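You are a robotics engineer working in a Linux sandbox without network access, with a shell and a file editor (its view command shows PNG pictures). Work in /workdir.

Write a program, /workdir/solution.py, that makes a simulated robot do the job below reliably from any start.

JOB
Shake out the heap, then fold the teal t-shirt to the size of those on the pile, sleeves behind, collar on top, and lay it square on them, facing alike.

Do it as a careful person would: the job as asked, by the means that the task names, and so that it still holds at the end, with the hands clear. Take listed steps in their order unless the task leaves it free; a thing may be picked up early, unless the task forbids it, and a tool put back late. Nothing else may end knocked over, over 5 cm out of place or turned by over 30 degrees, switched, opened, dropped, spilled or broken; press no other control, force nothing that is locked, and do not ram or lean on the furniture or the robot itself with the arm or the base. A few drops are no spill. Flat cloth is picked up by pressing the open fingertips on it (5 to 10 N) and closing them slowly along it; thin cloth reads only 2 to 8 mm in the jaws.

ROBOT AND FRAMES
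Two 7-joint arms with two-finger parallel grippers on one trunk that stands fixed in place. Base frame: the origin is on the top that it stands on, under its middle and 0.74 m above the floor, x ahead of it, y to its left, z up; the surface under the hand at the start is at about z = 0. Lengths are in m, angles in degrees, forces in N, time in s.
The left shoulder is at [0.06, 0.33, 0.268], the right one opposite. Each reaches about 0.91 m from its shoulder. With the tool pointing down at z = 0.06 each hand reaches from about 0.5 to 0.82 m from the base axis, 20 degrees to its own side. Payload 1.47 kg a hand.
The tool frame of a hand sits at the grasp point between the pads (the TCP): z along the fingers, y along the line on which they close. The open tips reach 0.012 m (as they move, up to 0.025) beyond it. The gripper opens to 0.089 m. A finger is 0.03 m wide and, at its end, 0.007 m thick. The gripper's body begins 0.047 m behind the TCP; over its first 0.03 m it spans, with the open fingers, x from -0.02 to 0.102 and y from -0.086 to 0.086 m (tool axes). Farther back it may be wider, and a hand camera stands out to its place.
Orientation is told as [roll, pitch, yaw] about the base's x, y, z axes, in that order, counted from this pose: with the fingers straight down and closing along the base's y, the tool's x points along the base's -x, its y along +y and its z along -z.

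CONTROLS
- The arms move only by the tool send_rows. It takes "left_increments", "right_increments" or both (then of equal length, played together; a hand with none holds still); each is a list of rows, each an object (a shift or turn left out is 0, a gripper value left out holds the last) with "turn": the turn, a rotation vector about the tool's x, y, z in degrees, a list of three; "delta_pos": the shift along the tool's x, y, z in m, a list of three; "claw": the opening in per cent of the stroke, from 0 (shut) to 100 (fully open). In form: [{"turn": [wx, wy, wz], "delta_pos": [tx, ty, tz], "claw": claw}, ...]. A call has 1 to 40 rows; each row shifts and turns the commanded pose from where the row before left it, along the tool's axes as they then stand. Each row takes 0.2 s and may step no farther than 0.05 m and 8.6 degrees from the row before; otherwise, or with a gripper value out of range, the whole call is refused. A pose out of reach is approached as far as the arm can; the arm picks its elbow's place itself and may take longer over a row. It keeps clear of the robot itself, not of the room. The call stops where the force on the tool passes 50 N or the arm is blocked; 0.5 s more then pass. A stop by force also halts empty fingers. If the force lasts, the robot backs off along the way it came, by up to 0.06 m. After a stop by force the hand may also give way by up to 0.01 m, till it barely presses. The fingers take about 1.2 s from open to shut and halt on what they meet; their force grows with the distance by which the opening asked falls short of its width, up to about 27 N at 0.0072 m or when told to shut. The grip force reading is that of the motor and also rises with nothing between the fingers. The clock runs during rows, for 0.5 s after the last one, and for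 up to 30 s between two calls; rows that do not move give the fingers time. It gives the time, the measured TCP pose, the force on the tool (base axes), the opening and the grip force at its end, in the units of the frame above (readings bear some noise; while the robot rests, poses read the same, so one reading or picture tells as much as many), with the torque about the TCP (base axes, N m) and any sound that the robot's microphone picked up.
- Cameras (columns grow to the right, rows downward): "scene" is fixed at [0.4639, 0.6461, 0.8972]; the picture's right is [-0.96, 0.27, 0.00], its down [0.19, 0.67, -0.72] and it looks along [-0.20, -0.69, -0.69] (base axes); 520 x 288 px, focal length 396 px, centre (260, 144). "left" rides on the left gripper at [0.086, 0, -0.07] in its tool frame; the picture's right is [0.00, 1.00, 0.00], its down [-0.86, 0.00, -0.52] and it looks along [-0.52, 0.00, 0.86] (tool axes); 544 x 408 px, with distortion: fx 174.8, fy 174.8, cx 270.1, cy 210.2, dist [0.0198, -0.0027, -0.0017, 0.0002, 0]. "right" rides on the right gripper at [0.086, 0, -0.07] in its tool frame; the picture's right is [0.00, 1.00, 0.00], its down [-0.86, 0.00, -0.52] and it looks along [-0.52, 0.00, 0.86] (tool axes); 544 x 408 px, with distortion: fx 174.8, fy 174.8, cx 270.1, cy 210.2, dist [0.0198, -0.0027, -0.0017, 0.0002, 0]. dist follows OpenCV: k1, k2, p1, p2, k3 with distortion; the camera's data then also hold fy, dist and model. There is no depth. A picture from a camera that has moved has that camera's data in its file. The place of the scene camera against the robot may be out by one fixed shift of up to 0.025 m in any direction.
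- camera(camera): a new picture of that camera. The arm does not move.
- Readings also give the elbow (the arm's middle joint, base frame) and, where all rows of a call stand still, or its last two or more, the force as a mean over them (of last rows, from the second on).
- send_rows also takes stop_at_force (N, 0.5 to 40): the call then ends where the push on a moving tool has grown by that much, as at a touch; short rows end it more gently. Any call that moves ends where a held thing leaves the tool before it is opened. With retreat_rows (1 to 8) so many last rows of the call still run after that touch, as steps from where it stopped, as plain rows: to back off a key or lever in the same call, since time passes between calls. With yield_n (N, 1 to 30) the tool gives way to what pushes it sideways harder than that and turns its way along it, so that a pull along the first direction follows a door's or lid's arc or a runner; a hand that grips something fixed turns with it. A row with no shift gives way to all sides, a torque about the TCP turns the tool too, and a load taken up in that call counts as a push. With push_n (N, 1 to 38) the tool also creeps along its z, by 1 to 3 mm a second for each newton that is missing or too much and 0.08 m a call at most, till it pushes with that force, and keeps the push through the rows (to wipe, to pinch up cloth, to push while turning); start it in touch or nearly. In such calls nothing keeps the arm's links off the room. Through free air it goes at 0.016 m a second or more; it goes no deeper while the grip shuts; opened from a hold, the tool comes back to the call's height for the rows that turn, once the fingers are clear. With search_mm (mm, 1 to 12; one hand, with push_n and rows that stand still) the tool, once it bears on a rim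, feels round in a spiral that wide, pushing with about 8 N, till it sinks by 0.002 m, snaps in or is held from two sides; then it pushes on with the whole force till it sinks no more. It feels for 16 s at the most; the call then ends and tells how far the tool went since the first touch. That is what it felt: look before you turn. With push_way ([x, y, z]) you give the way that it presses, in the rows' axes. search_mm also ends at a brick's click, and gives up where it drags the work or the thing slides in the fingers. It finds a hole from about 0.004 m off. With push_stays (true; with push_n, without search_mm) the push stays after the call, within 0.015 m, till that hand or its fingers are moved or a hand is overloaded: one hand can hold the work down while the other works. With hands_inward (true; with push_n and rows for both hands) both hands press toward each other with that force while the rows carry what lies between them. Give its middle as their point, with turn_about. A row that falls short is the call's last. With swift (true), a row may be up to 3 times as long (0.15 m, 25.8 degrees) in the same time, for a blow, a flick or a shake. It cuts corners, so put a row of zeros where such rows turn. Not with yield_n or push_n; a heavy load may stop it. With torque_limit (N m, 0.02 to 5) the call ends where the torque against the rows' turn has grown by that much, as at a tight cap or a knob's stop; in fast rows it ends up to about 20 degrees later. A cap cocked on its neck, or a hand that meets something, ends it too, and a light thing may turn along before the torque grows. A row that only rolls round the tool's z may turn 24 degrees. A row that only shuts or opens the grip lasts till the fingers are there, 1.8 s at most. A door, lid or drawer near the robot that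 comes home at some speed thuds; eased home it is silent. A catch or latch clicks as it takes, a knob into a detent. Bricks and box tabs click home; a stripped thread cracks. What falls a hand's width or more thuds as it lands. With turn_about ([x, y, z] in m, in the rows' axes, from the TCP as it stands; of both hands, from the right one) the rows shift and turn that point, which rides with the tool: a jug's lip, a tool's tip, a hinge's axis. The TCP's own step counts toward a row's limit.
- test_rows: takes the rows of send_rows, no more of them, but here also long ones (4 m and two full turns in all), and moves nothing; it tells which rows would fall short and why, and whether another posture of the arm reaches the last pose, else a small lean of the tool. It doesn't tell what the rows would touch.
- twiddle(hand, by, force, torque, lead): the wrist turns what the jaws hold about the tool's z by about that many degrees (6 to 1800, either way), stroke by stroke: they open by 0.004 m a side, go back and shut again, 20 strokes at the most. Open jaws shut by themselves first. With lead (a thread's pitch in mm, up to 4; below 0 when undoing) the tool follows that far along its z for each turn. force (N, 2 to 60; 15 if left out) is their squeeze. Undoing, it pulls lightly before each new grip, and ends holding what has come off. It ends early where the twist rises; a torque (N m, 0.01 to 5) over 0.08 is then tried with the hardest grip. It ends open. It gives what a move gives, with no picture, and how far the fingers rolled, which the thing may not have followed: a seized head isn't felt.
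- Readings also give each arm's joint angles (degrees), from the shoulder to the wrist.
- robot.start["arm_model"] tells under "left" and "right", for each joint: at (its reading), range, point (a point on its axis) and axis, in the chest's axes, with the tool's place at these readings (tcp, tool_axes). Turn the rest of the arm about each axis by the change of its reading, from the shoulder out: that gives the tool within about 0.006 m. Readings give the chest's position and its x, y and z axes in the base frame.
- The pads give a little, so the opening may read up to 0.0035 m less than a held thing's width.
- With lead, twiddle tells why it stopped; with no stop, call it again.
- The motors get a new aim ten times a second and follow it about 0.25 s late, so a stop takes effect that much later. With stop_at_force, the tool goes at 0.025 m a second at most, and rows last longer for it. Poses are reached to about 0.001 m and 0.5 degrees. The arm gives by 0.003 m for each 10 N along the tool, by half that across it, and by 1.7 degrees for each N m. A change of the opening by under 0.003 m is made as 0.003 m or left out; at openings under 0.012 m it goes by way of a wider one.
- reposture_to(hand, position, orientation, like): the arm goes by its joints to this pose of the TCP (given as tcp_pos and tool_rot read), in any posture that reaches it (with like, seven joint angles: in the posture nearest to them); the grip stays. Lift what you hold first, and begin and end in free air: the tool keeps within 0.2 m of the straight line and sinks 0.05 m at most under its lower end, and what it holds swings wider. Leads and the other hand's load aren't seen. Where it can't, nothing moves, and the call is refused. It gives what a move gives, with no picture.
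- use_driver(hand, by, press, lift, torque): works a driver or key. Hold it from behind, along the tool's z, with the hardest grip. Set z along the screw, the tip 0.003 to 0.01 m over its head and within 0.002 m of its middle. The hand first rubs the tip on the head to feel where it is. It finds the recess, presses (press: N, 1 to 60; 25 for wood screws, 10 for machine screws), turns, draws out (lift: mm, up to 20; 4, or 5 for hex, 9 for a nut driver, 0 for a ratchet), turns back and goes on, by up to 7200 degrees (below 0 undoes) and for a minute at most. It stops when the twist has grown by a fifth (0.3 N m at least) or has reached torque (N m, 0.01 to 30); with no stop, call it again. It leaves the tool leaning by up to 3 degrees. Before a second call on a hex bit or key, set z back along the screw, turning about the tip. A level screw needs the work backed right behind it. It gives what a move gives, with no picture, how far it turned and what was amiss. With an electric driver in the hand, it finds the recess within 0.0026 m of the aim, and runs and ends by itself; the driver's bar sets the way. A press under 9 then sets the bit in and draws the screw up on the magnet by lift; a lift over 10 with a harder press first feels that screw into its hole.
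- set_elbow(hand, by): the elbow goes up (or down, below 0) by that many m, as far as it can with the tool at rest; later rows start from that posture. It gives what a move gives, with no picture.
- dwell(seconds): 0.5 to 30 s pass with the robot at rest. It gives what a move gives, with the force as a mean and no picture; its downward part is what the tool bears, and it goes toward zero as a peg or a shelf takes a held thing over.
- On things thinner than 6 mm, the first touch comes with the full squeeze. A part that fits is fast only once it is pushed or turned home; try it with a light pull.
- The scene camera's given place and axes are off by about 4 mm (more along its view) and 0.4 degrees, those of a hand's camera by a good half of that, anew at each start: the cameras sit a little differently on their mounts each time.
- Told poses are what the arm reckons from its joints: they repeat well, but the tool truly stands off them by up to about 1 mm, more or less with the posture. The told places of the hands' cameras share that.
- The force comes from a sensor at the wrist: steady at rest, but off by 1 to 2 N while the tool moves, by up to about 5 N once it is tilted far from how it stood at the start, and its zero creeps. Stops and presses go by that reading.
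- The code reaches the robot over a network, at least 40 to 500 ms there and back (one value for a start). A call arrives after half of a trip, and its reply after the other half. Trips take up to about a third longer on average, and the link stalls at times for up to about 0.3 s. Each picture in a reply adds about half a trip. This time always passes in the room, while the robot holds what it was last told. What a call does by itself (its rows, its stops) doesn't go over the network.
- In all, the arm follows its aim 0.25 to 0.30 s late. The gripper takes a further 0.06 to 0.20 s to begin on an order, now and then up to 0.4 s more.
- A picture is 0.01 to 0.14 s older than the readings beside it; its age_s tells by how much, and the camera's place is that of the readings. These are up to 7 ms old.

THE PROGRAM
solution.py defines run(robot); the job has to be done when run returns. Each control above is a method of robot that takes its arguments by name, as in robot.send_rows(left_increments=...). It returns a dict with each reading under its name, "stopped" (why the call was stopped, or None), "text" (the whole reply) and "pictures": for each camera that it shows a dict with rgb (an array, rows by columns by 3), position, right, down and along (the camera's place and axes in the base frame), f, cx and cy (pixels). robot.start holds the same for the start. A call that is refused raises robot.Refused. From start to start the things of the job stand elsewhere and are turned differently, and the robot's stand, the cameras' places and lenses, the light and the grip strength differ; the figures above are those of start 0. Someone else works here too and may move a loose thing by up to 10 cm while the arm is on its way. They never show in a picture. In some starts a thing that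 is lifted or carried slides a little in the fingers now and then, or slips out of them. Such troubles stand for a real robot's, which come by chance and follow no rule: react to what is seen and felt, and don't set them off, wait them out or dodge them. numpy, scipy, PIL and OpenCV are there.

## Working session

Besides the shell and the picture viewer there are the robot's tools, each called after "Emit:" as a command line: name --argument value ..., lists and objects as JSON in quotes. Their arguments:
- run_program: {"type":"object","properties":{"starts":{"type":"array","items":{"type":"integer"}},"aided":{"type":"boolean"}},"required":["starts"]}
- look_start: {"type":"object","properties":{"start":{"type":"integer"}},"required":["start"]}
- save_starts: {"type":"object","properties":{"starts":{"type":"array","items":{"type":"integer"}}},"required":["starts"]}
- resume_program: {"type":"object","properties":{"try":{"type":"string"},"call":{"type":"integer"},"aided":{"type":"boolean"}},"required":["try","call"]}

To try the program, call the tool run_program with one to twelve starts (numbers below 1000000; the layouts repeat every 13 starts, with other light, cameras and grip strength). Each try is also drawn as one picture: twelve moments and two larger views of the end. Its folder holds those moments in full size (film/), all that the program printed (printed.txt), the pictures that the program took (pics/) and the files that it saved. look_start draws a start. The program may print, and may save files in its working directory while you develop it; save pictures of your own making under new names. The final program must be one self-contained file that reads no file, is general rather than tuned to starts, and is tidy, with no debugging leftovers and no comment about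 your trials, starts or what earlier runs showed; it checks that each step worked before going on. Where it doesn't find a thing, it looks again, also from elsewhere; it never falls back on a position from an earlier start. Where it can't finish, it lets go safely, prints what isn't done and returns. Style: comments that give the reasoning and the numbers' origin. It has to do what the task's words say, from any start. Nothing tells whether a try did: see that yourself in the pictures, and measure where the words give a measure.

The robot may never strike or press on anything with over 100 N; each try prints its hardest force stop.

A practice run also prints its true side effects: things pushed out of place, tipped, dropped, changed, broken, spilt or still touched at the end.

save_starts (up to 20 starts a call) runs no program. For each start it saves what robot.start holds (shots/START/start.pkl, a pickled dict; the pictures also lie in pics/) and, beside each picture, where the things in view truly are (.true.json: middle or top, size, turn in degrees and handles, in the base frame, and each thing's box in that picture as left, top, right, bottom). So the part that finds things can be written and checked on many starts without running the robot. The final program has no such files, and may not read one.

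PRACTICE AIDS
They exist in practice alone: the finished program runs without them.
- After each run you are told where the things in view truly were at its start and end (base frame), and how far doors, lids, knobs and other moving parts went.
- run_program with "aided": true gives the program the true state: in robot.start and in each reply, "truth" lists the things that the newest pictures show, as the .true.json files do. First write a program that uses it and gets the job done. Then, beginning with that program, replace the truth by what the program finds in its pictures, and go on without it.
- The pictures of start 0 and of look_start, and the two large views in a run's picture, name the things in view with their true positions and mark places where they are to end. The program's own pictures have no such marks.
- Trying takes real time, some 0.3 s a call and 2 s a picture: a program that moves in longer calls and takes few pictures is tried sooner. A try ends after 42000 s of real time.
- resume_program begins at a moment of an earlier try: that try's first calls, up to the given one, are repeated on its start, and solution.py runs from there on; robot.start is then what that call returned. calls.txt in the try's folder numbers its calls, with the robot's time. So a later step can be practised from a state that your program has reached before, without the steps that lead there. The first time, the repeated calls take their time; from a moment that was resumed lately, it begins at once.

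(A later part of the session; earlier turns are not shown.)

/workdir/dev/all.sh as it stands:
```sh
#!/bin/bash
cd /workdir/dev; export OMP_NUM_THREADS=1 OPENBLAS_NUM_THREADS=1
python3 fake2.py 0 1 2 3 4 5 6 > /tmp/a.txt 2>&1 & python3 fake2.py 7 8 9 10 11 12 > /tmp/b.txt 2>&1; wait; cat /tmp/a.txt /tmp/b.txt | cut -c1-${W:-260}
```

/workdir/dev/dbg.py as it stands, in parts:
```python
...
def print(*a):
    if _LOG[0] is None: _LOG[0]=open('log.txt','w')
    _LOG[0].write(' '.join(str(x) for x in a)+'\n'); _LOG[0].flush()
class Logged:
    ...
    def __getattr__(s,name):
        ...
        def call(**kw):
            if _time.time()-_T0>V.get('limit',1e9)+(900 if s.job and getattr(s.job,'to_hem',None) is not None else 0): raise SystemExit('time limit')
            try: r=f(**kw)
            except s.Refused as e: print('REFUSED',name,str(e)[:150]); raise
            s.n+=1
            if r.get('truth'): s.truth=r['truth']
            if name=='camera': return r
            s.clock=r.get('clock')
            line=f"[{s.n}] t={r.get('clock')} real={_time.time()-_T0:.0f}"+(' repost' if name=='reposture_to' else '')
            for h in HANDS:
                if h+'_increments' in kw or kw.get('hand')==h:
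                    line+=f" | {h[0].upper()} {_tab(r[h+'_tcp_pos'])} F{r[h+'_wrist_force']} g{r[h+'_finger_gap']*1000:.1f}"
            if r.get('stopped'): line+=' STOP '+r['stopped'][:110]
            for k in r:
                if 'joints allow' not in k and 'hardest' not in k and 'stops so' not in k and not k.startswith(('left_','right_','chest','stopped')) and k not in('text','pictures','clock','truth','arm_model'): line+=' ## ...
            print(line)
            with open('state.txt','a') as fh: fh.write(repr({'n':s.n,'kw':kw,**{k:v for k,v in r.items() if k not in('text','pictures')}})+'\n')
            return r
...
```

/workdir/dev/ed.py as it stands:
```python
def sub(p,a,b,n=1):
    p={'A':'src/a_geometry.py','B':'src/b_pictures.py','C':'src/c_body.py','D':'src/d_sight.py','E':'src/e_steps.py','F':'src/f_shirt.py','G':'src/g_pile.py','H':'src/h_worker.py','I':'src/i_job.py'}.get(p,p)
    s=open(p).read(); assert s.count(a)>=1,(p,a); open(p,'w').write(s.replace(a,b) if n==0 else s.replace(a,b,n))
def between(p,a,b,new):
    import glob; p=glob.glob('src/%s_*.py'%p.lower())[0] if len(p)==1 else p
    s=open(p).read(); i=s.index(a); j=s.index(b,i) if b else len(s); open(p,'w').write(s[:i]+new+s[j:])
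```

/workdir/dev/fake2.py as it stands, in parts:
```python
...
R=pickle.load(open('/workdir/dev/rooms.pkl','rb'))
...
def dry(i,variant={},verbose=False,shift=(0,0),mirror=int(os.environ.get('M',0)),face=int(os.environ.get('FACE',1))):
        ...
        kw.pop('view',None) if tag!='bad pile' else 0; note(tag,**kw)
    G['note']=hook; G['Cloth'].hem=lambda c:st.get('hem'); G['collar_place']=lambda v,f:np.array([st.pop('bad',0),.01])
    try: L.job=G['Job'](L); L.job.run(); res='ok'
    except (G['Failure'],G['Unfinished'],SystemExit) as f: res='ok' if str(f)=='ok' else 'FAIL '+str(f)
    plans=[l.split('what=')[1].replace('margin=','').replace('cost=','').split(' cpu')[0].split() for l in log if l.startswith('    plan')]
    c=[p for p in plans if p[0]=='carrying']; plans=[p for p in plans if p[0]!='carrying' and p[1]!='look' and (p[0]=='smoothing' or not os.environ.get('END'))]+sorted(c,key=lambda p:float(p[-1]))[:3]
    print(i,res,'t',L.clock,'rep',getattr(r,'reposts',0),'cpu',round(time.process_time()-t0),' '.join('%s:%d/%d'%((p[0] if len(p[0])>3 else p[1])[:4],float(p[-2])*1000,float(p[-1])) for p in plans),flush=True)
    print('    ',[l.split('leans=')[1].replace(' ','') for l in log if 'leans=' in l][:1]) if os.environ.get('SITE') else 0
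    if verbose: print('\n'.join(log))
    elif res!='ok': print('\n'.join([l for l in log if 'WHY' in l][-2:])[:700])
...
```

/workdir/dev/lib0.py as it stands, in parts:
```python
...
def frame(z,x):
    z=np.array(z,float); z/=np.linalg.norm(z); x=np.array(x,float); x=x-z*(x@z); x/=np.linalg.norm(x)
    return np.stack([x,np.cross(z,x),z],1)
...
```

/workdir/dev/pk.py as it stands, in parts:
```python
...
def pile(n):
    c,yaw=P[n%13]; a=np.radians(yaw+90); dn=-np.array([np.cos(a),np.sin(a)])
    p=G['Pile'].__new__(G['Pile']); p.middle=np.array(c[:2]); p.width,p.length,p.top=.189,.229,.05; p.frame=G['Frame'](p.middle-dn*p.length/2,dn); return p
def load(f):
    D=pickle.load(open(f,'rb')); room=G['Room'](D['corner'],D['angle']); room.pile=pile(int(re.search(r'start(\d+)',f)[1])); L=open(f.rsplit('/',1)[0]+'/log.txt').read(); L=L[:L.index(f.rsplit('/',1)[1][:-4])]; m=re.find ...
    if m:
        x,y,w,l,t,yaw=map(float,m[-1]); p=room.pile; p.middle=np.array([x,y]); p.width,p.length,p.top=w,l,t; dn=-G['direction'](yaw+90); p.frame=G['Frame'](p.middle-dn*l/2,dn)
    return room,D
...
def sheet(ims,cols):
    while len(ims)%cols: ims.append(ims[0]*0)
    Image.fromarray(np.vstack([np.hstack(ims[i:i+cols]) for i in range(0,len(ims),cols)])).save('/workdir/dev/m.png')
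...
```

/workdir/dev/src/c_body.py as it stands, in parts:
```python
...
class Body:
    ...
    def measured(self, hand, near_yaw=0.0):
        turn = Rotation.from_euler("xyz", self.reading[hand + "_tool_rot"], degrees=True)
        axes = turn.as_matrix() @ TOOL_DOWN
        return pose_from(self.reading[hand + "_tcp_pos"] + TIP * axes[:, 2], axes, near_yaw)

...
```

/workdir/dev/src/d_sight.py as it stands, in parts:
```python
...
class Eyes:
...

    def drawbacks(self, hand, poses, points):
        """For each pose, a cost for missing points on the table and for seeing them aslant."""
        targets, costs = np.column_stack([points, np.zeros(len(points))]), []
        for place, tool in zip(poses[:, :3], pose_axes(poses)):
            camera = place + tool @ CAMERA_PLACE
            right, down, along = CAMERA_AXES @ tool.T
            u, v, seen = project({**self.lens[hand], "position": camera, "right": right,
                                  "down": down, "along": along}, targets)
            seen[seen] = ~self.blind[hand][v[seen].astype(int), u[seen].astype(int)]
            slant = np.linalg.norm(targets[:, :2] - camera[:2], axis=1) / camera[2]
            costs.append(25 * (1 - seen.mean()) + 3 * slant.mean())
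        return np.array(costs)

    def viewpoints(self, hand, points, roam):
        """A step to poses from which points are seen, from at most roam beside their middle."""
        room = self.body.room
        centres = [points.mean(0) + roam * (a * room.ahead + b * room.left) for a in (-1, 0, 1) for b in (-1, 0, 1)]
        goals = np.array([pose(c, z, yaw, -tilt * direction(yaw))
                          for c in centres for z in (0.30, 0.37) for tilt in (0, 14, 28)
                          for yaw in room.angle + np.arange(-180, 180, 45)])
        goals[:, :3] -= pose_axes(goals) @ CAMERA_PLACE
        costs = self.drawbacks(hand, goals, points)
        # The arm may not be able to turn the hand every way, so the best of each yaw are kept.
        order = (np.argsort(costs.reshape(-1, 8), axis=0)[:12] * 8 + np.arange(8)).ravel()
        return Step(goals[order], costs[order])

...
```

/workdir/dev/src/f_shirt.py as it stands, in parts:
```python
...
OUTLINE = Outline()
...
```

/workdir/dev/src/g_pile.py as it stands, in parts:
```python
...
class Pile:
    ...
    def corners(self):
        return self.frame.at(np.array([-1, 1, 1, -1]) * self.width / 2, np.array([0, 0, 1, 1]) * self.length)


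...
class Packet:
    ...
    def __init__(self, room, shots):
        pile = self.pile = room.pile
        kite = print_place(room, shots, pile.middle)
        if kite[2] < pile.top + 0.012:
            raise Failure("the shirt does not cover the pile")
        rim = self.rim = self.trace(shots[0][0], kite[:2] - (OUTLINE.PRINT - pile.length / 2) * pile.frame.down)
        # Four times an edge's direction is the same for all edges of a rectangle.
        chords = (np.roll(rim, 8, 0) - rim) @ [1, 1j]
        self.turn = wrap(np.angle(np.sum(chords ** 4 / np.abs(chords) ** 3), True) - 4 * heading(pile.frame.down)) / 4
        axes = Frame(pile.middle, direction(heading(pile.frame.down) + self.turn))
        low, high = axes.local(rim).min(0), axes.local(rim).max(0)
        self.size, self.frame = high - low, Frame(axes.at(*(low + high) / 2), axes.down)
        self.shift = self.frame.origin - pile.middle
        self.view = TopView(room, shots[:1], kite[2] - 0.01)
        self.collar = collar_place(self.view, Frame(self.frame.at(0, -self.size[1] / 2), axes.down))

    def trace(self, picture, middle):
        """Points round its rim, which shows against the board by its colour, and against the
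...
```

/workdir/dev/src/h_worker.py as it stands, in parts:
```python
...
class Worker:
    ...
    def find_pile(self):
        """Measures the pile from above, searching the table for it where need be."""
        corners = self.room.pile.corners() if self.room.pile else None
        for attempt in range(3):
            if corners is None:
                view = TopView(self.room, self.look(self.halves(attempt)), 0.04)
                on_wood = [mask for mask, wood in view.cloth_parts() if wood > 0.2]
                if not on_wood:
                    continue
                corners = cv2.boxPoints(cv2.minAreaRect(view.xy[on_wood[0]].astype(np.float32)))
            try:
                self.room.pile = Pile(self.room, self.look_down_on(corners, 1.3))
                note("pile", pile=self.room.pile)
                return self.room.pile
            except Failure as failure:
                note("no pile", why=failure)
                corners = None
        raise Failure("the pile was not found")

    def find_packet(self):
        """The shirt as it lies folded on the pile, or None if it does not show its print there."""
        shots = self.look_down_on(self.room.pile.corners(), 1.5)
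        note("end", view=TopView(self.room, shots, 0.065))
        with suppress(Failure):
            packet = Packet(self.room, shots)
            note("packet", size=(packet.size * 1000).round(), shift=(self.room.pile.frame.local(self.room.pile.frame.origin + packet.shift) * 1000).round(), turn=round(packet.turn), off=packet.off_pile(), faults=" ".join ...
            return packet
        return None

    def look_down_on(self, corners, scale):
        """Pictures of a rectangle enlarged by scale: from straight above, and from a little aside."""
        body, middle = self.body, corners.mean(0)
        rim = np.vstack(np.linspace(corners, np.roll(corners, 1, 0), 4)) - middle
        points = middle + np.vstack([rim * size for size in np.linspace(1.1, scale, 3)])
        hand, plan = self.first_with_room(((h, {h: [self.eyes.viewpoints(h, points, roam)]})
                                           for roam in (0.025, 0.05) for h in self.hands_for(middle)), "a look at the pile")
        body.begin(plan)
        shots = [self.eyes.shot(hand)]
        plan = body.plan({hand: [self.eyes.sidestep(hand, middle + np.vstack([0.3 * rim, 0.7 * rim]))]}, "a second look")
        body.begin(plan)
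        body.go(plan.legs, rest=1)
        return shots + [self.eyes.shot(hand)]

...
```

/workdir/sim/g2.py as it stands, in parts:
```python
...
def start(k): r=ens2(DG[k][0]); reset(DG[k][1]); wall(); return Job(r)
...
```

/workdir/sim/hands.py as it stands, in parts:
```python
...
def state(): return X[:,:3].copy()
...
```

```bash
cd /workdir/dev && python3 - <<'E'
import pickle,glob,numpy as np,cv2,pk
ims=[]
for f in sorted(glob.glob('../runs/017*/v*_bad_pile.pkl'))+sorted(glob.glob('/tmp/fk/v01_bad_pile.pkl')):
    p,h=pickle.load(open(f,'rb'))['shots'][0]; im=p['rgb'].copy(); im[h]=im[h]*.6+np.array([100,0,0]); ims.append(cv2.resize(im,None,fx=.7,fy=.7)); print(f,p['position'].round(3) if hasattr(p['position'],'round') else p['position'])
pk.sheet(ims,3)
E
sed -n '/^def covered_by_arms/,/^class/p' src/d_sight.py; sed -n 5,37p src/b_pictures.py
```

```text
../runs/017_start57/v24_bad_pile.pkl [ 0.226 -0.112  0.292]
../runs/017_start58/v01_bad_pile.pkl [ 0.302 -0.48   0.369]
/tmp/fk/v01_bad_pile.pkl [ 0.232 -0.115  0.294]
def covered_by_arms(picture, balls, radii):
    mask = np.zeros(picture["rgb"].shape[:2], np.uint8)
    ring = np.stack([np.cos(np.arange(12) * np.pi / 6), np.sin(np.arange(12) * np.pi / 6)], 1)
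    for centre, radius in zip(balls, radii):
        ray = centre - picture["position"]
        if ray @ picture["along"] < 0.2 * np.linalg.norm(ray):
            continue
        side = unit(np.cross(ray, picture["down"]))
        u, v, _ = project(picture, centre + radius * ring @ [side, unit(np.cross(ray, side))])
        outline = np.clip(np.stack([u, v], 1), -2000, 2000).astype(np.int32)
        cv2.fillPoly(mask, [cv2.convexHull(outline)], 1)
    return mask > 0


class TopView:
def project(picture, points):
    """Pixel columns and rows of points (base frame), and which of them lie in the picture."""
    rel = (points - picture["position"]).astype(np.float32)
    axes = np.array([picture["right"], picture["down"], picture["along"]], np.float32)
    x, y, z = np.moveaxis(rel @ axes.T, -1, 0)
    ahead = z > 0.02
    x, y = x / np.maximum(z, 0.02), y / np.maximum(z, 0.02)
    # Far outside the picture the distortion polynomial would fold back, so r2 is capped.
    r2 = np.minimum(x * x + y * y, 5)
    if picture.get("dist") is not None:
        k1, k2, p1, p2, k3 = (float(k) for k in picture["dist"])
        scale = 1 + r2 * (k1 + r2 * (k2 + r2 * k3))
        x, y = (x * scale + 2 * p1 * x * y + p2 * (r2 + 2 * x * x),
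                y * scale + 2 * p2 * x * y + p1 * (r2 + 2 * y * y))
    u = picture["f"] * x + picture["cx"]
    v = picture.get("fy", picture["f"]) * y + picture["cy"]
    rows, cols = picture["rgb"].shape[:2]
    return u, v, ahead & (u >= 0) & (u <= cols - 1) & (v >= 0) & (v <= rows - 1)


def own_gripper(picture, wide_open=False):
    """The pixels of a hand camera's picture that its own gripper covers, generously."""
    mask = np.zeros(picture["rgb"].shape[:2], np.uint8)
    # Outline of the right half, in focal lengths from the picture's centre.
    fingers = ([[0, 0.66], [0.44, 0.66], [0.32, 0.38], [0.36, 0.11], [0.56, 0.11], [0.84, 0.50]] if wide_open
               else [[0, 0.04], [0.31, 0.04], [0.62, 0.50]])
    half = np.array(fingers + [[1.7, 1.0], [1.7, 1.5], [0, 1.5]])
    for side in (1, -1):
        outline = half * [side, 1] * picture["f"] + [picture["cx"], picture["cy"]]
        cv2.fillPoly(mask, [outline.astype(np.int32)], 1)
    return mask > 0
```

View /workdir/dev/m.png

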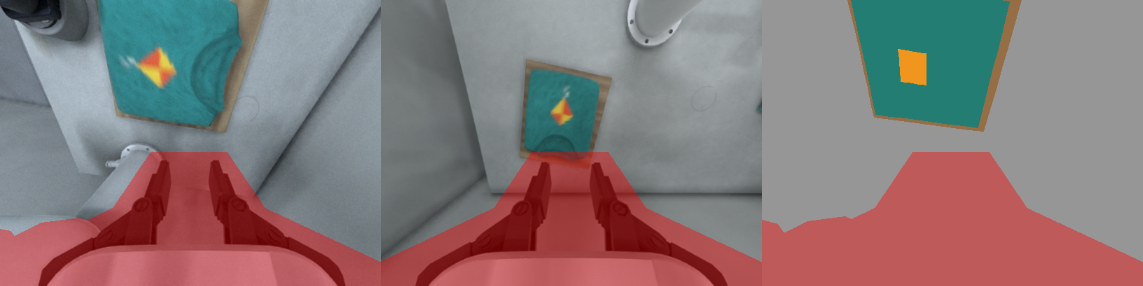

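```bash
cd /workdir/dev && python3 - <<'E'
import glob,json,numpy as np,os
from numpy import array
from scipy.spatial.transform import Rotation as R
out=[]
for n in (57,54,50):
    L=[eval(l,{'array':array,'np':np}) for l in open('../runs/017_start%d/state.txt'%n)]
    for a,b in zip(L,L[1:]):
        h=a['kw'].get('hand')
        if h and b['kw'].get('hand')!=h and h+'_increments' not in b['kw']:
            out.append((np.linalg.norm(np.subtract(a[h+'_tcp_pos'],b[h+'_tcp_pos']))*1e3,np.abs((np.subtract(a[h+'_tool_rot'],b[h+'_tool_rot'])+180)%360-180).max()))
out=np.array(out); print(len(out),np.percentile(out,(50,90,100),axis=0).round(2).tolist())
from PIL import Image
import pk,cv2
fs=sorted(glob.glob('../runs/017_start57/pics/*left.png')); pk.sheet([np.array(Image.open(f).convert('RGB'))[:220,120:420] for f in fs[1:4]+fs[-7:-2]],4)
E
```

```text
98 [[0.44, 0.1], [0.91, 0.2], [1.95, 0.6]]
```

View /workdir/dev/m.png

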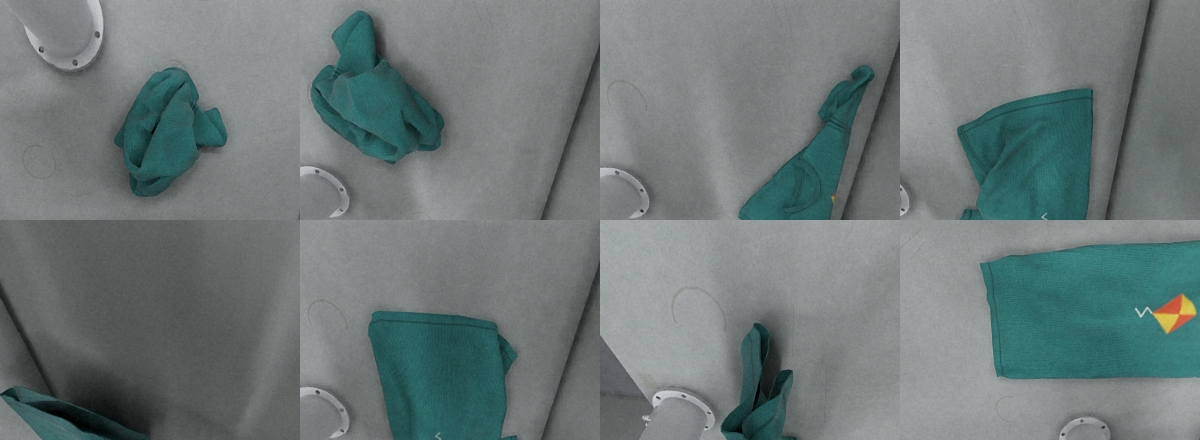

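```bash
cd /workdir/dev && cat > /tmp/e.py <<'E'
from ed import *
sub('D','''    def drawbacks(self, hand, poses, points):
        """For each pose, a cost for missing points on the table and for seeing them aslant."""''','''    def drawbacks(self, hand, poses, points, worth=25):
        """For each pose, a cost for seeing points on the table aslant, and for missing them (all: worth)."""''')
sub('D','costs.append(25 * (1','costs.append(worth * (1')
sub('D','def viewpoints(self, hand, points, roam):','def viewpoints(self, hand, points, roam, worth=25):')
sub('D','costs = self.drawbacks(hand, goals, points)\n        # The arm','costs = self.drawbacks(hand, goals, points, worth)\n        # The arm')
sub('D','for tilt in (0, 14, 28)','for tilt in (0, 7, 14, 28)')
sub('H','np.linspace(1.1, scale, 3)','np.linspace(scale - 0.3, scale, 3)')
sub('H','self.eyes.viewpoints(h, points, roam)]})\n                                           for roam','self.eyes.viewpoints(h, points, roam, 120)]})\n                                           for roam')
sub('H','self.look_down_on(corners, 1.3)','self.look_down_on(corners, 1.45)')
sub('H','corners(), 1.5)','corners(), 1.6)')
sub('G','''        rim = self.rim = self.trace(shots[0][0], kite[:2] - (OUTLINE.PRINT - pile.length / 2) * pile.frame.down)
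''','''        rim = self.rim = self.trace(shots[0][0], kite[:2] - (OUTLINE.PRINT - pile.length / 2) * pile.frame.down)
''')
sub('fake2.py',"    if verbose: print","    if os.environ.get('PK'): print('\\n'.join([l for l in log if l.startswith(('    packet','    no '))][-3:]))\n    if verbose: print")
E
PYTHONPATH=. python3 /tmp/e.py; PK=1 END=1 W=75 ./all.sh | awk '/^[0-9]/{printf "\n%s",substr($0,1,28)} /^ /{printf " |%s",substr($0,12,40)}'
```

```text
0 ok t 257.8 rep 52 cpu 18 s |size=[191. 229.] shift=[14. -7.] turn=6  |size=[191. 229.] shift=[14. -7.] turn=6  |size=[189. 228.] shift=[ 5. -3.] turn=2 
1 ok t 253.7 rep 52 cpu 17 s |size=[189. 231.] shift=[  5. -15.] turn= |size=[189. 231.] shift=[  5. -15.] turn= |size=[188. 227.] shift=[ 2. -6.] turn=2 
2 ok t 249.8 rep 44 cpu 17 s |size=[191. 231.] shift=[ 10. -12.] turn= |size=[192. 230.] shift=[ 10. -13.] turn= |size=[188. 229.] shift=[ 4. -5.] turn=2 
3 ok t 244.0 rep 46 cpu 15 s |size=[191. 231.] shift=[  9. -13.] turn= |size=[191. 231.] shift=[  9. -13.] turn= |size=[187. 228.] shift=[ 4. -6.] turn=2 
4 ok t 262.5 rep 53 cpu 16 s |size=[191. 232.] shift=[  7. -13.] turn= |size=[191. 232.] shift=[  7. -13.] turn= |size=[188. 228.] shift=[ 3. -4.] turn=2 
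5 FAIL the shirt lies on the |size=[157. 224.] shift=[-9. -5.] turn=2  |size=[160. 224.] shift=[-10.  -2.] turn= |size=[162. 224.] shift=[-11.  -1.] turn= | left [ 15. -40.  -0. 158.   0.  62. -42 | right [ -21.  -43.   21.  148.   10.   
6 ok t 238.6 rep 42 cpu 15 s |size=[191. 230.] shift=[ 11. -12.] turn= |size=[191. 231.] shift=[ 12. -12.] turn= |size=[188. 229.] shift=[ 5. -4.] turn=2 
7 ok t 249.1 rep 55 cpu 18 s |size=[189. 230.] shift=[  5. -15.] turn= |size=[189. 230.] shift=[  5. -15.] turn= |size=[186. 227.] shift=[ 2. -5.] turn=2 
8 ok t 242.8 rep 43 cpu 16 s |size=[191. 230.] shift=[11. -9.] turn=6  |size=[191. 232.] shift=[12. -8.] turn=6  |size=[189. 229.] shift=[ 4. -3.] turn=2 
9 ok t 245.7 rep 46 cpu 16 s |size=[190. 230.] shift=[  6. -15.] turn= |size=[190. 230.] shift=[  6. -15.] turn= |size=[187. 227.] shift=[ 3. -6.] turn=2 
10 ok t 249.5 rep 47 cpu 19  |size=[190. 231.] shift=[ 12. -11.] turn= |size=[191. 232.] shift=[ 12. -10.] turn= |size=[188. 229.] shift=[ 5. -4.] turn=2 
11 ok t 254.0 rep 46 cpu 16  |size=[191. 230.] shift=[11. -9.] turn=6  |size=[191. 231.] shift=[11. -9.] turn=6  |size=[188. 228.] shift=[ 3. -3.] turn=2 
12 ok t 244.6 rep 44 cpu 16  |size=[189. 230.] shift=[  1. -17.] turn= |size=[189. 230.] shift=[  1. -16.] turn= |size=[188. 228.] shift=[ 1. -6.] turn=2 
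```

```bash
cd /workdir/dev && python3 - <<'E'
import fake,pickle,numpy as np,glob
G=fake.load(); R=G['Rotation']; rows=[]
for f in sorted(glob.glob('/workdir/shots/*/start.pkl'),key=lambda f:int(f.split('/')[-2])):
    s=pickle.load(open(f,'rb'))
    for h in G['HANDS']:
        p=s['pictures'][h]; T=R.from_euler('xyz',s[h+'_tool_rot'],degrees=True).as_matrix()@G['TOOL_DOWN']
        rows.append([*(np.array(p['position'])-s[h+'_tcp_pos'])@T,*np.array(p['along'])@T,p['f'],p['cy']])
rows=np.array(rows); print(rows.min(0).round(3),rows.max(0).round(3),rows[10:12].round(3),sep='\n')
E
VERB=1 V=patience=200 python3 fake2.py 5 | grep -A9 -E "^    on pile" | cut -c1-170;  VERB=1 V=patience=200 python3 fake2.py 5 | grep -B6 -E "^    packet" | head -7| cut -c1-170; sed -n '/    def search/,/    def joint_way/p' src/c_body.py
```

```text
[ 8.500e-02 -1.000e-03 -7.000e-02 -5.190e-01 -3.000e-03  8.550e-01
  1.748e+02  2.102e+02]
[ 8.700e-02  0.000e+00 -6.900e-02 -5.150e-01  2.000e-03  8.570e-01
  1.748e+02  2.102e+02]
[[ 8.700e-02  0.000e+00 -6.900e-02 -5.170e-01 -1.000e-03  8.560e-01
   1.748e+02  2.102e+02]
 [ 8.500e-02 -0.000e+00 -6.900e-02 -5.170e-01 -0.000e+00  8.560e-01
   1.748e+02  2.102e+02]]
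    on pile 
[133] t=201.7 real=19 | L (0.374 0.861 0.095) F[0.0, 0.0, 0.0] g54.0
  WHY 0.001 left post[13] 0.001 at 1/3 d0.40 r0.87 z0.13 yaw80 lean[31.  0.] q[60, 3, 41, 129, -37, 61, 23]
[134] t=202.9 real=19 | L (0.408 0.869 0.172) F[0.0, 0.0, 0.0] g54.0
[135] t=203.7 real=19 | L (0.408 0.869 0.172) F[0.0, 0.0, 0.0] g40.0
    plan what=a look at the pile margin=0.029 cost=2.845 cpu 20
[136] t=205.2 real=19 repost | L (0.299 0.600 0.187) F[0.0, 0.0, 0.0] g40.0
[137] t=206.9 real=19 repost | R (0.252 0.941 0.231) F[0.0, 0.0, 0.0] g40.0
[139] t=208.3 real=20 | R (0.318 0.867 0.231) F[0.0, 0.0, 0.0] g40.0
    end 
[135] t=203.7 real=22 | L (0.408 0.869 0.172) F[0.0, 0.0, 0.0] g40.0
    plan what=a look at the pile margin=0.029 cost=2.845 cpu 23
[136] t=205.2 real=22 repost | L (0.299 0.600 0.187) F[0.0, 0.0, 0.0] g40.0
[137] t=206.9 real=22 repost | R (0.252 0.941 0.231) F[0.0, 0.0, 0.0] g40.0
[139] t=208.3 real=22 | R (0.318 0.867 0.231) F[0.0, 0.0, 0.0] g40.0
    end 
    packet size=[156. 227.] shift=[ -3. -12.] turn=4 off=0.996 faults=si1.41 st0.76 ro0.32 co0.00 wr0.00
    def search(self, steps):
        """The best Plan through steps (by hand: a list for one, or two lists of equal length)."""
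        hands = list(steps)
        routes = [Routes(self, h, 48 if len(steps[h]) > 9 else 18) for h in hands]
        for pair in zip(*steps.values()):
            ways, parents, costs = zip(*(r.ways(step) for r, step in zip(routes, pair)))
            longest = max(2, *(w.shape[1] for w in ways))
            ways = [np.pad(w, [(0, 0), (0, longest - w.shape[1]), (0, 0)], "edge") for w in ways]
            both = np.concatenate(ways)
            paths = subdivide(both, 0.06, 22)
            if any(step.fresh for step in pair):
                paths = np.concatenate([both[:, :1], paths], 1)
            paths = np.split(paths, [len(ways[0])])
            for i, hand in enumerate(hands):
                # An idle, empty hand is not looked at here: it will make way.
                other = ({"partner": paths[1 - i][..., :3].mean(0)} if len(hands) == 2
                         else {"standing": self.balls(OTHER[hand])} if OTHER[hand] in self.holding else {})
                routes[i].extend(ways[i], parents[i], costs[i], paths[i], **other)
        if len(hands) == 1:
            # An idle arm needs some posture of rest that is clear of the whole route.
            idle = self.rests[OTHER[hands[0]]][1]
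            between = np.array([nearest(balls[:, None], idle).min(0).max() for balls in routes[0].balls])
            between += OTHER[hands[0]] in self.holding
            total = routes[0].cost + self.penalty(between)
            picks = [np.argmin(total)]
            margin, cost = min(routes[0].margin[picks[0]], between[picks[0]]), total.min()
        else:
            a, b = routes
            between = np.array([nearest(balls, b.balls).min(1) for balls in a.balls])
            total = a.cost[:, None] + b.cost + self.penalty(between)
            picks = np.unravel_index(np.argmin(total), total.shape)
            margin, cost = min(a.margin[picks[0]], b.margin[picks[1]], between[picks]), total[picks]
        chosen = list(zip(hands, routes, picks))
        legs = [{h: r.waypoints[k][i] for h, r, i in chosen} for k in range(len(routes[0].waypoints))]
        return Plan(legs, margin, cost, {h: r.start[i] for h, r, i in chosen if steps[h][0].fresh},
                    np.concatenate([r.balls[i] for _, r, i in chosen]))

    def plan(self, steps, what):
        """As search, but fails where even the best route has no room."""
        plan = self.search(steps)
        if plan.margin < self.LEAST_MARGIN:
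            raise Failure(f"the arms have no room for {what}")
        return plan

    # ---- taking empty hands from posture to posture

    def joint_way(self, hand, start, goal, other):
```

```bash
cd /workdir/dev && cat > /tmp/t.py <<'E'
import fake2,fake,numpy as np,cv2
L=fake.load
def load(x=''):
    G=L(x); W=G['Worker']; f=W.look_down_on
    def g(s,corners,scale):
        sh=f(s,corners,scale); p,h=sh[0]; m=corners.mean(0)
        u,v,_=G['project'](p,np.c_[m+(corners-m)*scale,np.zeros(4)]); print(scale,u.round(),v.round(),(p['position']-np.r_[m,0]).round(3),np.round(p['along'],2)); cv2.imwrite('/workdir/dev/m.png',np.hstack([q['rgb'][::2,::2,::-1] for q,_ in sh]))
        if scale>1.5: raise SystemExit('ok')
        return sh
    W.look_down_on=g; return G
fake.load=load; fake2.dry(5)
E
PYTHONPATH=. python3 /tmp/t.py | cut -c1-200; grep -n "def look_down_on" -A10 src/h_worker.py
```

```text
98:    def look_down_on(self, corners, scale):
99-        """Pictures of a rectangle enlarged by scale: from straight above, and from a little aside."""
100-        body, middle = self.body, corners.mean(0)
101-        rim = np.vstack(np.linspace(corners, np.roll(corners, 1, 0), 4)) - middle
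102-        points = middle + np.vstack([rim * size for size in np.linspace(scale - 0.3, scale, 3)])
103-        hand, plan = self.first_with_room(((h, {h: [self.eyes.viewpoints(h, points, roam, 120)]})
104-                                           for roam in (0.025, 0.05) for h in self.hands_for(middle)), "a look at the pile")
105-        body.begin(plan)
106-        shots = [self.eyes.shot(hand)]
107-        plan = body.plan({hand: [self.eyes.sidestep(hand, middle + np.vstack([0.3 * rim, 0.7 * rim]))]}, "a second look")
108-        body.begin(plan)Traceback (most recent call last):
  File "/tmp/t.py", line 1, in <module>
    import fake2,fake,numpy as np,cv2
  File "/workdir/dev/fake2.py", line 2, in <module>
    import sys,os,fake,pickle,time,glob,json,numpy as np,cv2
ModuleNotFoundError: No module named 'cv2'
```

```bash
cd /workdir/dev && python3 - < /tmp/t.py | cut -c1-200
```

```text
1.45 [189. 209. 331. 351.] [ 45. 216. 216.  45.] [ 0.024 -0.005  0.37 ] [ 0.29 -0.06 -0.96]
1.45 [332. 404.  44. 155.] [ 184. -100. -100.  178.] [ 0.06  -0.005  0.295] [-0.13 -0.56 -0.82]
1.45 [162. 201. 341. 376.] [ 13. 210. 208.   9.] [-0.   -0.    0.37] [ 0.4  -0.08 -0.91]
1.6 [339. 432.  16. 149.] [ 192. -129. -129.  184.] [ 0.06  -0.005  0.295] [-0.13 -0.56 -0.82]
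5 ok t 208.3 rep 49 cpu 20 lift:26/6 spre:3/12 layi:3/8 spre:5/28 layi:22/11 spre:30/12 layi:30/8 fold:25/8 rais:-28/144 rais:-8/129 rais:-33/155 rais:-10/132 rais:30/0 carr:11/9 carr:4/185
```

View /workdir/dev/m.png

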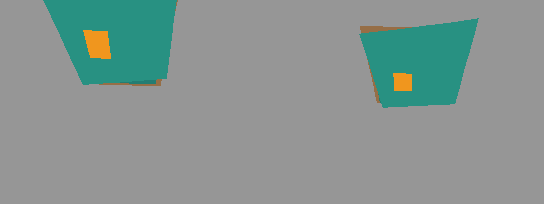

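```bash
cd /workdir/dev && sed -n '/    def begin/,/    def send/p' src/c_body.py; grep -n "fresh" -B1 -A7 src/c_body.py | sed -n 1,62p
```

```text
    def begin(self, q, poses, taken, cost):
        self.start, self.q, self.last, self.taken, self.cost = q, q, poses, taken, cost
        self.margin = np.ones(len(q))
        self.balls = np.zeros((len(q), 0, len(Arm.RADII), 3), np.float32)
        self.waypoints = []

    def worth_trying(self, poses):
        """Which poses leave the wrist, 0.27 m behind the fingertips, in reach and free."""
        wrists = poses[:, :3] - 0.27 * pose_axes(poses)[:, :, 2]
        reach = np.linalg.norm(wrists - self.arm.points[0], axis=1)
        room = np.minimum.reduce([self.body.room.clearance(wrists, 0.045), reach - 0.17, 0.74 - reach])
        return room >= min(0, room.max() - 0.01)

    def descents(self, step):
        """Begins anew above each choice of a fresh step, with the elbow swung three ways: it
        creeps to one side as the hand goes on, and may have to set off from the other."""
        worth = self.worth_trying(step.choices)
        ends, costs = (np.repeat(a[worth], 3, 0) for a in (step.choices, step.costs))
        rolls = np.tile(np.radians([0, -40, 40]), worth.sum())
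        over = ends.copy()
        over[:, 2] = np.maximum(over[:, 2] + 0.075 * (over[:, 2] < 0.14), CLEAR)
        q = self.arm.reach(over, rolls)
        travel = np.abs(q - self.body.joints(self.hand))
        # With the upper arm upright the robot cannot set its roll, which then moves no elbow.
        unsure = travel[:, 2] * np.exp(-(q[:, 1] / 0.12) ** 2)
        self.now = self.body.WANTED_MARGIN
        self.begin(q, over, ends, 0.5 * travel.max(1) + np.abs(rolls) + 10 * unsure)
        return np.stack([over, ends], 1), np.arange(len(q)), costs

    def ways(self, step):
        """Every route continued by every choice, from its last pose on; whose continuation
        each is, and what the choice costs."""
        if step.fresh:
            return self.descents(step)
        parent, choice = np.divmod(np.arange(len(self.q) * len(step.choices)), len(step.choices))
        last, ends = self.last[parent], step.choices[choice]
        ways = np.repeat(last[:, None], 1 + ends.shape[1], 1)
        ways[:, 1:, :3] = ends[..., :3]
        if ends.shape[2] == 6:
            taken, end = self.taken[parent], ends[:, -1]
            end = pose_from(end[:, :3], pose_axes(end) @ TOOL_DOWN @ pose_axes(taken), end[:, 3] + taken[:, 3])
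            ways[..., 3:] = np.linspace(last[:, 3:], end[:, 3:], ways.shape[1], axis=1)
        worth = self.worth_trying(ways[:, -1])
        return ways[worth], parent[worth], step.costs[choice[worth]]

    def extend(self, ways, parent, cost, paths, partner=None, standing=None):
        """Keeps the best continuations. partner is the path of the other hand's fingers where
        that hand moves too, standing the other arm's balls where it has to stay as it is."""
        body = self.body
        q, nimble = self.arm.follow(self.q[parent], paths)
        margin, balls = body.margins(self.hand, q)
        short = np.linalg.norm(balls[..., -1, :] + TIP * pose_axes(paths)[..., 2] - paths[..., :3], axis=-1)
        margin = np.minimum(margin, 0.03 - 5 * short)
        # A hand in a tight spot may leave it: the shortfall is forgiven at first, unless it grows.
        fade = body.fade(self.balls.shape[1] + np.arange(paths.shape[1]))
        margin = margin + max(0, body.WANTED_MARGIN - self.now) * fade * (margin > self.now - 0.001)
        if standing is not None:
            margin = np.minimum(margin, nearest(balls, standing))
        margin = margin.min(1)
        # Joint travel stands for time. Near a singular posture the joints race and the real
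        # arm may go another way than foreseen, so such routes are made dear.
        travel = np.abs(np.diff(np.concatenate([self.q[parent, None], q], 1), axis=1)).max(2).sum(1)
        cost = (cost + self.cost[parent] + body.penalty(margin) + travel / 1.5
                + 12 * np.maximum(0, 1 - nimble.min(1) / 0.035) ** 2 + 4 * (q[..., 5].min(1) < 0))
        if partner is not None:
            # Two hands that each keep to their side of the middle between them cannot meet.
            apart = paths[..., :3] - partner
            apart /= np.linalg.norm(apart, axis=-1, keepdims=True) + 1e-9
            near = balls[:, :, Arm.WRIST:] - (paths[..., None, :3] + partner[:, None]) / 2
            side = (np.einsum("ntbi,nti->ntb", near, apart) - Arm.RADII[Arm.WRIST:]).min((1, 2))
            cost += 30 * np.maximum(0, 0.01 - side)
        # A beginning that looks dear now may be the only one that can go on, so the best few are
        # kept for each swing of the elbow and each third of the last joint's range.
        order = np.argsort(cost)
        order = order[cost[order] < cost[order[0]] + 50]
        family = np.round(self.start[parent[order]][:, [2, 6]] / np.radians([40, 120])) @ [1, 3]
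        keep = np.concatenate([order[family == f][:self.number // len(set(family))] for f in set(family)])
        keep = keep[np.argsort(cost[keep])]
        old = parent[keep]
        self.waypoints = [w[old] for w in self.waypoints] + [ways[keep, 1:]]
        self.balls = np.concatenate([self.balls[old], balls[keep]], 1)
        self.margin = np.minimum(self.margin[old], margin[keep])
        self.start, self.taken = self.start[old], self.taken[old]
        self.q, self.last, self.cost = q[keep, -1], ways[keep, -1], cost[keep]


class Body:
    """The two arms: absolute poses, routes that are checked against the room, and pictures."""

    WANTED_MARGIN = 0.025    # more clearance than this earns a route nothing
    LEAST_MARGIN = 0.002

    def __init__(self, robot, room):
        self.robot, self.room = robot, room
        self.reading = dict(robot.start)
        chest = np.array(robot.start["chest position"])
        self.arms = {h: Arm(robot.start["arm_model"][h], chest) for h in HANDS}
        self.aim = {h: self.measured(h) for h in HANDS}
        self.taken_at = dict(self.aim)
        self.holding = set()
        self.rests = {h: self.possible_rests(h) for h in HANDS}

    def possible_rests(self, hand):
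        """The postures of rest, turned every way that the room allows, and their balls.

        An arm in a corner has few of them, so variations make up the number."""
        turns = np.radians(np.arange(-105, 106, 15))
        plain = np.repeat(Arm.RESTS, len(turns), 0)
        plain[:, 0] = np.tile(turns, len(Arm.RESTS))
        varied = Arm.RESTS[0] + np.random.default_rng(0).normal(0, [0.7, 0.3, 0.5, 0.2, 0.3, 0.3, 0.7], (3000, 7))
        q = np.vstack([plain, varied])
        margin, balls = self.margins(hand, q)
        fit = (margin > 0.01) & (balls[:, -1, 2] > 0.15)
        fit[len(plain):] &= np.cumsum(fit)[len(plain):] <= 24
        return q[fit], balls[fit]

    def measured(self, hand, near_yaw=0.0):
        turn = Rotation.from_euler("xyz", self.reading[hand + "_tool_rot"], degrees=True)
        axes = turn.as_matrix() @ TOOL_DOWN
        return pose_from(self.reading[hand + "_tcp_pos"] + TIP * axes[:, 2], axes, near_yaw)

    def joints(self, hand):
        return np.radians(self.reading[hand + "_joint angles"])

    def balls(self, hand):
        return self.arms[hand].balls(self.joints(hand))

    def gap(self, hand):
        return self.reading[hand + "_finger_gap"]

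    def force(self, hand):
        return np.array(self.reading[hand + "_wrist_force"])

    def clock(self):
        return self.reading["clock"]

    def picture(self, camera):
        return self.robot.camera(camera=camera)["pictures"][camera]

    # ---- checking routes

    def margins(self, hand, q):
        """The room that postures q leave, and their balls.

        Nearness to a joint's limit counts as lack of room, too: 1 degree as 2 mm."""
        arm = self.arms[hand]
        balls = arm.balls(q)
        spare = np.degrees(np.minimum(q - arm.limits[:, 0], arm.limits[:, 1] - q))
        spare[..., 3] = np.minimum(spare[..., 3], np.degrees(q[..., 3]) - 30)   # a stretched elbow

        def from_column(base):
            return from_segment(balls, [*base, 0], [*base, 0.30]) - 0.068 - Arm.RADII

        from_shoulder = np.linalg.norm(balls - balls[..., 1:2, :], axis=-1) - Arm.WIDE_RADII[1] - Arm.RADII
        # The fingers (the last ball) are meant to touch the table.
        gaps = [self.room.clearance(balls, Arm.RADII)[..., 1:], (balls[..., 2] - Arm.RADII + 0.01)[..., :-1],
                from_column(arm.base)[..., Arm.WRIST:], from_column(self.arms[OTHER[hand]].base) - 0.012,
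                from_shoulder[..., Arm.WRIST:], 0.002 * (spare - 4)]
        return np.minimum.reduce([g.min(-1) for g in gaps]), balls

    def penalty(self, margin):
        return (100 * np.maximum(0, self.WANTED_MARGIN - margin)
                + (margin < self.LEAST_MARGIN) * (100 - 1000 * margin))

    @staticmethod
    def fade(index):
        return np.clip(1.3 - 0.3 * index, 0, 1)

    def search(self, steps):
        """The best Plan through steps (by hand: a list for one, or two lists of equal length)."""
        hands = list(steps)
        routes = [Routes(self, h, 48 if len(steps[h]) > 9 else 18) for h in hands]
        for pair in zip(*steps.values()):
            ways, parents, costs = zip(*(r.ways(step) for r, step in zip(routes, pair)))
            longest = max(2, *(w.shape[1] for w in ways))
            ways = [np.pad(w, [(0, 0), (0, longest - w.shape[1]), (0, 0)], "edge") for w in ways]
            both = np.concatenate(ways)
            paths = subdivide(both, 0.06, 22)
            if any(step.fresh for step in pair):
                paths = np.concatenate([both[:, :1], paths], 1)
            paths = np.split(paths, [len(ways[0])])
            for i, hand in enumerate(hands):
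                # An idle, empty hand is not looked at here: it will make way.
                other = ({"partner": paths[1 - i][..., :3].mean(0)} if len(hands) == 2
                         else {"standing": self.balls(OTHER[hand])} if OTHER[hand] in self.holding else {})
                routes[i].extend(ways[i], parents[i], costs[i], paths[i], **other)
        if len(hands) == 1:
            # An idle arm needs some posture of rest that is clear of the whole route.
            idle = self.rests[OTHER[hands[0]]][1]
            between = np.array([nearest(balls[:, None], idle).min(0).max() for balls in routes[0].balls])
            between += OTHER[hands[0]] in self.holding
            total = routes[0].cost + self.penalty(between)
            picks = [np.argmin(total)]
            margin, cost = min(routes[0].margin[picks[0]], between[picks[0]]), total.min()
        else:
            a, b = routes
            between = np.array([nearest(balls, b.balls).min(1) for balls in a.balls])
            total = a.cost[:, None] + b.cost + self.penalty(between)
            picks = np.unravel_index(np.argmin(total), total.shape)
            margin, cost = min(a.margin[picks[0]], b.margin[picks[1]], between[picks]), total[picks]
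        chosen = list(zip(hands, routes, picks))
        legs = [{h: r.waypoints[k][i] for h, r, i in chosen} for k in range(len(routes[0].waypoints))]
        return Plan(legs, margin, cost, {h: r.start[i] for h, r, i in chosen if steps[h][0].fresh},
                    np.concatenate([r.balls[i] for _, r, i in chosen]))

    def plan(self, steps, what):
        """As search, but fails where even the best route has no room."""
        plan = self.search(steps)
        if plan.margin < self.LEAST_MARGIN:
            raise Failure(f"the arms have no room for {what}")
        return plan

    # ---- taking empty hands from posture to posture

    def joint_way(self, hand, start, goal, other):
        """Postures that lead on straight lines from start to goal, past the other arm's balls;
        None where none are found."""
        def margins(q):
            margin, balls = self.margins(hand, q)
            over_cloth = (balls[..., 2] - Arm.RADII - self.room.ground(balls))[..., Arm.WRIST:].min(-1) - 0.05
            return np.minimum.reduce([margin, over_cloth, nearest(balls, other)])

        if nearest(self.arms[hand].balls(goal), other) < self.LEAST_MARGIN:
            return None
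        direct = margins(np.linspace(start, goal, 25))
        # The way cannot be roomier than its ends.
        tight = max(0, self.WANTED_MARGIN - min(direct[0], direct[-1]))
        if direct.min() > min(0.012, self.WANTED_MARGIN - tight - 0.002):
            return [goal]
        # Otherwise two postures on the way are drawn in toward a rest, and shaken up.
        chance = np.random.default_rng(0)
        for count, shaking in ((300, 0.12), (900, 0.4)):
            shares = np.sort(chance.random((count, 2, 1)), 1) + chance.normal(0, 0.25, (count, 1, 7))
            via = start + np.clip(shares, 0, 1) * (goal - start)
            rests = Arm.RESTS[chance.integers(len(Arm.RESTS), size=(count, 1))]
            drawn_in = np.minimum(1, 1.5 * chance.random((count, 2, 1))) * [0, 1, 0, 1, 1, 1, 0]
            via += (rests - via) * drawn_in + chance.normal(0, shaking, (count, 1, 7))
            ways = np.concatenate([np.tile(start, (count, 1, 1)), via, np.tile(goal, (count, 1, 1))], 1)
            margin = margins(np.linspace(ways[:, :-1], ways[:, 1:], 10, axis=2)).min((1, 2))
            good = margin > min(self.LEAST_MARGIN, self.WANTED_MARGIN - tight - 0.001)
            if good.any():
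                cost = np.abs(np.diff(ways, axis=1)).max(2).sum(1) + 3 * self.penalty(margin + tight)
                return list(ways[good][np.argmin(cost[good]), 1:])
        return None

    def ranked_rests(self, hand, avoid):
        """Postures of rest, first those that are easy to get to and well clear of the balls in avoid."""
        now = self.joints(hand)
        q = self.rests[hand][0] + [0, 0, 0, 0, 0, 0, now[6] / 2]
        q = np.vstack([q[self.margins(hand, q)[0] > 0.01], self.rests[hand][0]])
        margin, balls = self.margins(hand, np.linspace(now, q, 7))
        apart = nearest(balls[-1, :, None], avoid).min(1)
        on_the_way = np.minimum(margin, nearest(balls, self.balls(OTHER[hand])))[1:].min(0)
        return q[np.argsort(np.abs(q - now).max(1) + self.penalty(np.minimum(margin[-1], apart))
                            + 30 * np.maximum(0, 0.1 - apart) + 2 * (on_the_way < 0.012))]

    def moves_for(self, order):
        """The postures that take the arms through order (pairs of hand and goal), or None."""
        at, moves = {h: self.joints(h) for h in HANDS}, []
        for hand, goal in order:
            if not np.array_equal(goal, at[hand]):
                way = self.joint_way(hand, at[hand], goal, self.arms[OTHER[hand]].balls(at[OTHER[hand]]))
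                if way is None:
                    return None
                at[hand], moves = goal, moves + [(hand, q) for q in way]
        return moves

    def moves_to(self, plan):
        """The postures that take the arms to where plan begins, and an idle arm out of its way."""
        goals = {h: plan.starts.get(h, self.joints(h)) for h in HANDS}
        rests = {}
        for hand in sorted(set(HANDS) - self.holding, key=lambda h: (h in plan.legs[0], h)):
            other = OTHER[hand]
            coming = self.arms[other].balls(np.linspace(self.joints(other), goals[other], 8))
            idle = hand not in plan.legs[0]
            rests[hand] = self.ranked_rests(hand, np.concatenate([coming, plan.swept]) if idle else coming)
            if idle and nearest(np.concatenate([coming, plan.swept]), self.balls(hand)).min() < 0.06:
                goals[hand] = rests[hand][0]
        # One arm goes after the other. Where they are in each other's way, one rests in between,
        # and if need be both.
        turns = [[(h, goals[h]), (OTHER[h], goals[OTHER[h]])] for h in HANDS]
        orders = turns + [[(turn[1][0], rests[turn[1][0]][0])] + turn for turn in turns if turn[1][0] in rests]
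        chance = np.random.default_rng(0)
        for k in range(40):
            resting = [(h, chance.choice(rests[h][:10 + k])) for h, _ in turns[k % 2] if h in rests]
            orders.append(resting[k % 3 == 0:] + turns[k // 2 % 2])
        found = []
        for k, order in enumerate(orders):
            found += [moves for moves in [self.moves_for(order)] if moves is not None]
            if found and (k >= 3 or len(found[-1]) <= 3):
                return min(found, key=len)
        raise Failure("the arms are in each other's way")

    def begin(self, plan):
        """Takes the arms to where plan begins. Should the robot choose another posture than the one
        asked for, the rest of the way is worked out anew."""
        if not any(all(self.reposture(hand, q) for hand, q in self.moves_to(plan)) for _ in range(3)):
            raise Failure("the arms do not take the postures asked for")
        for hand in plan.starts:
            self.aim[hand] = self.measured(hand, plan.legs[0][hand][-1, 3])

    def swing(self, hand, q):
        tip, tool = (a[0] for a in self.arms[hand].forward(q[None])[:2])
        self.reading.update(self.robot.reposture_to(
            hand=hand, position=(tip - TIP * tool[:, 2]).tolist(), like=np.degrees(q).tolist(),
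            orientation=Rotation.from_matrix(tool @ TOOL_DOWN).as_euler("xyz", degrees=True).tolist()))
        self.aim[hand] = self.measured(hand)
        return self.reading["stopped"]

    def reposture(self, hand, q, halvings=2):
        """Goes to posture q, and tells whether the arm stands so."""
        arm, before = self.arms[hand], self.joints(hand)
        try:
            stopped = self.swing(hand, q)
            if stopped:
                # The way back is the only one that is known to be free.
                with suppress(self.robot.Refused):
                    self.swing(hand, before)
                raise Failure(stopped)
        except self.robot.Refused:
            # The robot refuses a swing that strays far from the straight line. Its halves stray
            # less, and a quarter is short enough to be done in rows.
            if halvings:
                return all(self.reposture(hand, part, halvings - 1) for part in ((before + q) / 2, q))
            self.taken_at[hand] = np.zeros(6)
            goal = pose_from(*arm.forward(q[None])[:2], self.aim[hand][3])
            self.go(self.plan({hand: [Step([goal])]}, "a move").legs)
        return np.linalg.norm(self.balls(hand) - arm.balls(q), axis=1).max() < 0.04

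    # ---- sending rows

    def send(self, paths, openings=None, **options):
27-
28:    A route may begin with a fresh step, which brings an empty hand from anywhere, and from above,
29-    to one of the poses in choices (n by 6). In other steps (n by waypoints by 6) the hand turns
30-    evenly to the last waypoint's yaw and lean, which count from its bearing as it took the
31-    cloth. Waypoints that are places alone (n by waypoints by 3) leave the bearing as it is."""
32-
33-    def __init__(self, choices, costs=0.0):
34-        self.choices = np.asarray(choices, float)
35-        self.costs = np.broadcast_to(costs, len(self.choices))
36:        self.fresh = self.choices.ndim == 2
37-
38-
39-STAY = Step(np.zeros((1, 0, 3)))
40-CLEAR = 0.09      # the height at which empty fingers travel, above the heap and the pile
41-
42-# For each step the waypoints by hand; the least margin on the way; the cost; the postures in
43:# which fresh steps begin; and the balls of all postures on the way.
44-Plan = namedtuple("Plan", "legs margin cost starts swept")
45-
46-
47-class Routes:
48-    """The routes of one hand that are still in the running, step by step."""
49-
50-    def __init__(self, body, hand, number):
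--
68-    def descents(self, step):
69:        """Begins anew above each choice of a fresh step, with the elbow swung three ways: it
70-        creeps to one side as the hand goes on, and may have to set off from the other."""
71-        worth = self.worth_trying(step.choices)
72-        ends, costs = (np.repeat(a[worth], 3, 0) for a in (step.choices, step.costs))
73-        rolls = np.tile(np.radians([0, -40, 40]), worth.sum())
74-        over = ends.copy()
75-        over[:, 2] = np.maximum(over[:, 2] + 0.075 * (over[:, 2] < 0.14), CLEAR)
76-        q = self.arm.reach(over, rolls)
--
86-        each is, and what the choice costs."""
87:        if step.fresh:
88-            return self.descents(step)
89-        parent, choice = np.divmod(np.arange(len(self.q) * len(step.choices)), len(step.choices))
90-        last, ends = self.last[parent], step.choices[choice]
91-        ways = np.repeat(last[:, None], 1 + ends.shape[1], 1)
92-        ways[:, 1:, :3] = ends[..., :3]
93-        if ends.shape[2] == 6:
94-            taken, end = self.taken[parent], ends[:, -1]
--
232-            paths = subdivide(both, 0.06, 22)
233:            if any(step.fresh for step in pair):
234-                paths = np.concatenate([both[:, :1], paths], 1)
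235-            paths = np.split(paths, [len(ways[0])])
236-            for i, hand in enumerate(hands):
237-                # An idle, empty hand is not looked at here: it will make way.
238-                other = ({"partner": paths[1 - i][..., :3].mean(0)} if len(hands) == 2
239-                         else {"standing": self.balls(OTHER[hand])} if OTHER[hand] in self.holding else {})
240-                routes[i].extend(ways[i], parents[i], costs[i], paths[i], **other)
--
256-        legs = [{h: r.waypoints[k][i] for h, r, i in chosen} for k in range(len(routes[0].waypoints))]
257:        return Plan(legs, margin, cost, {h: r.start[i] for h, r, i in chosen if steps[h][0].fresh},
258-                    np.concatenate([r.balls[i] for _, r, i in chosen]))
259-
260-    def plan(self, steps, what):
261-        """As search, but fails where even the best route has no room."""
262-        plan = self.search(steps)
```

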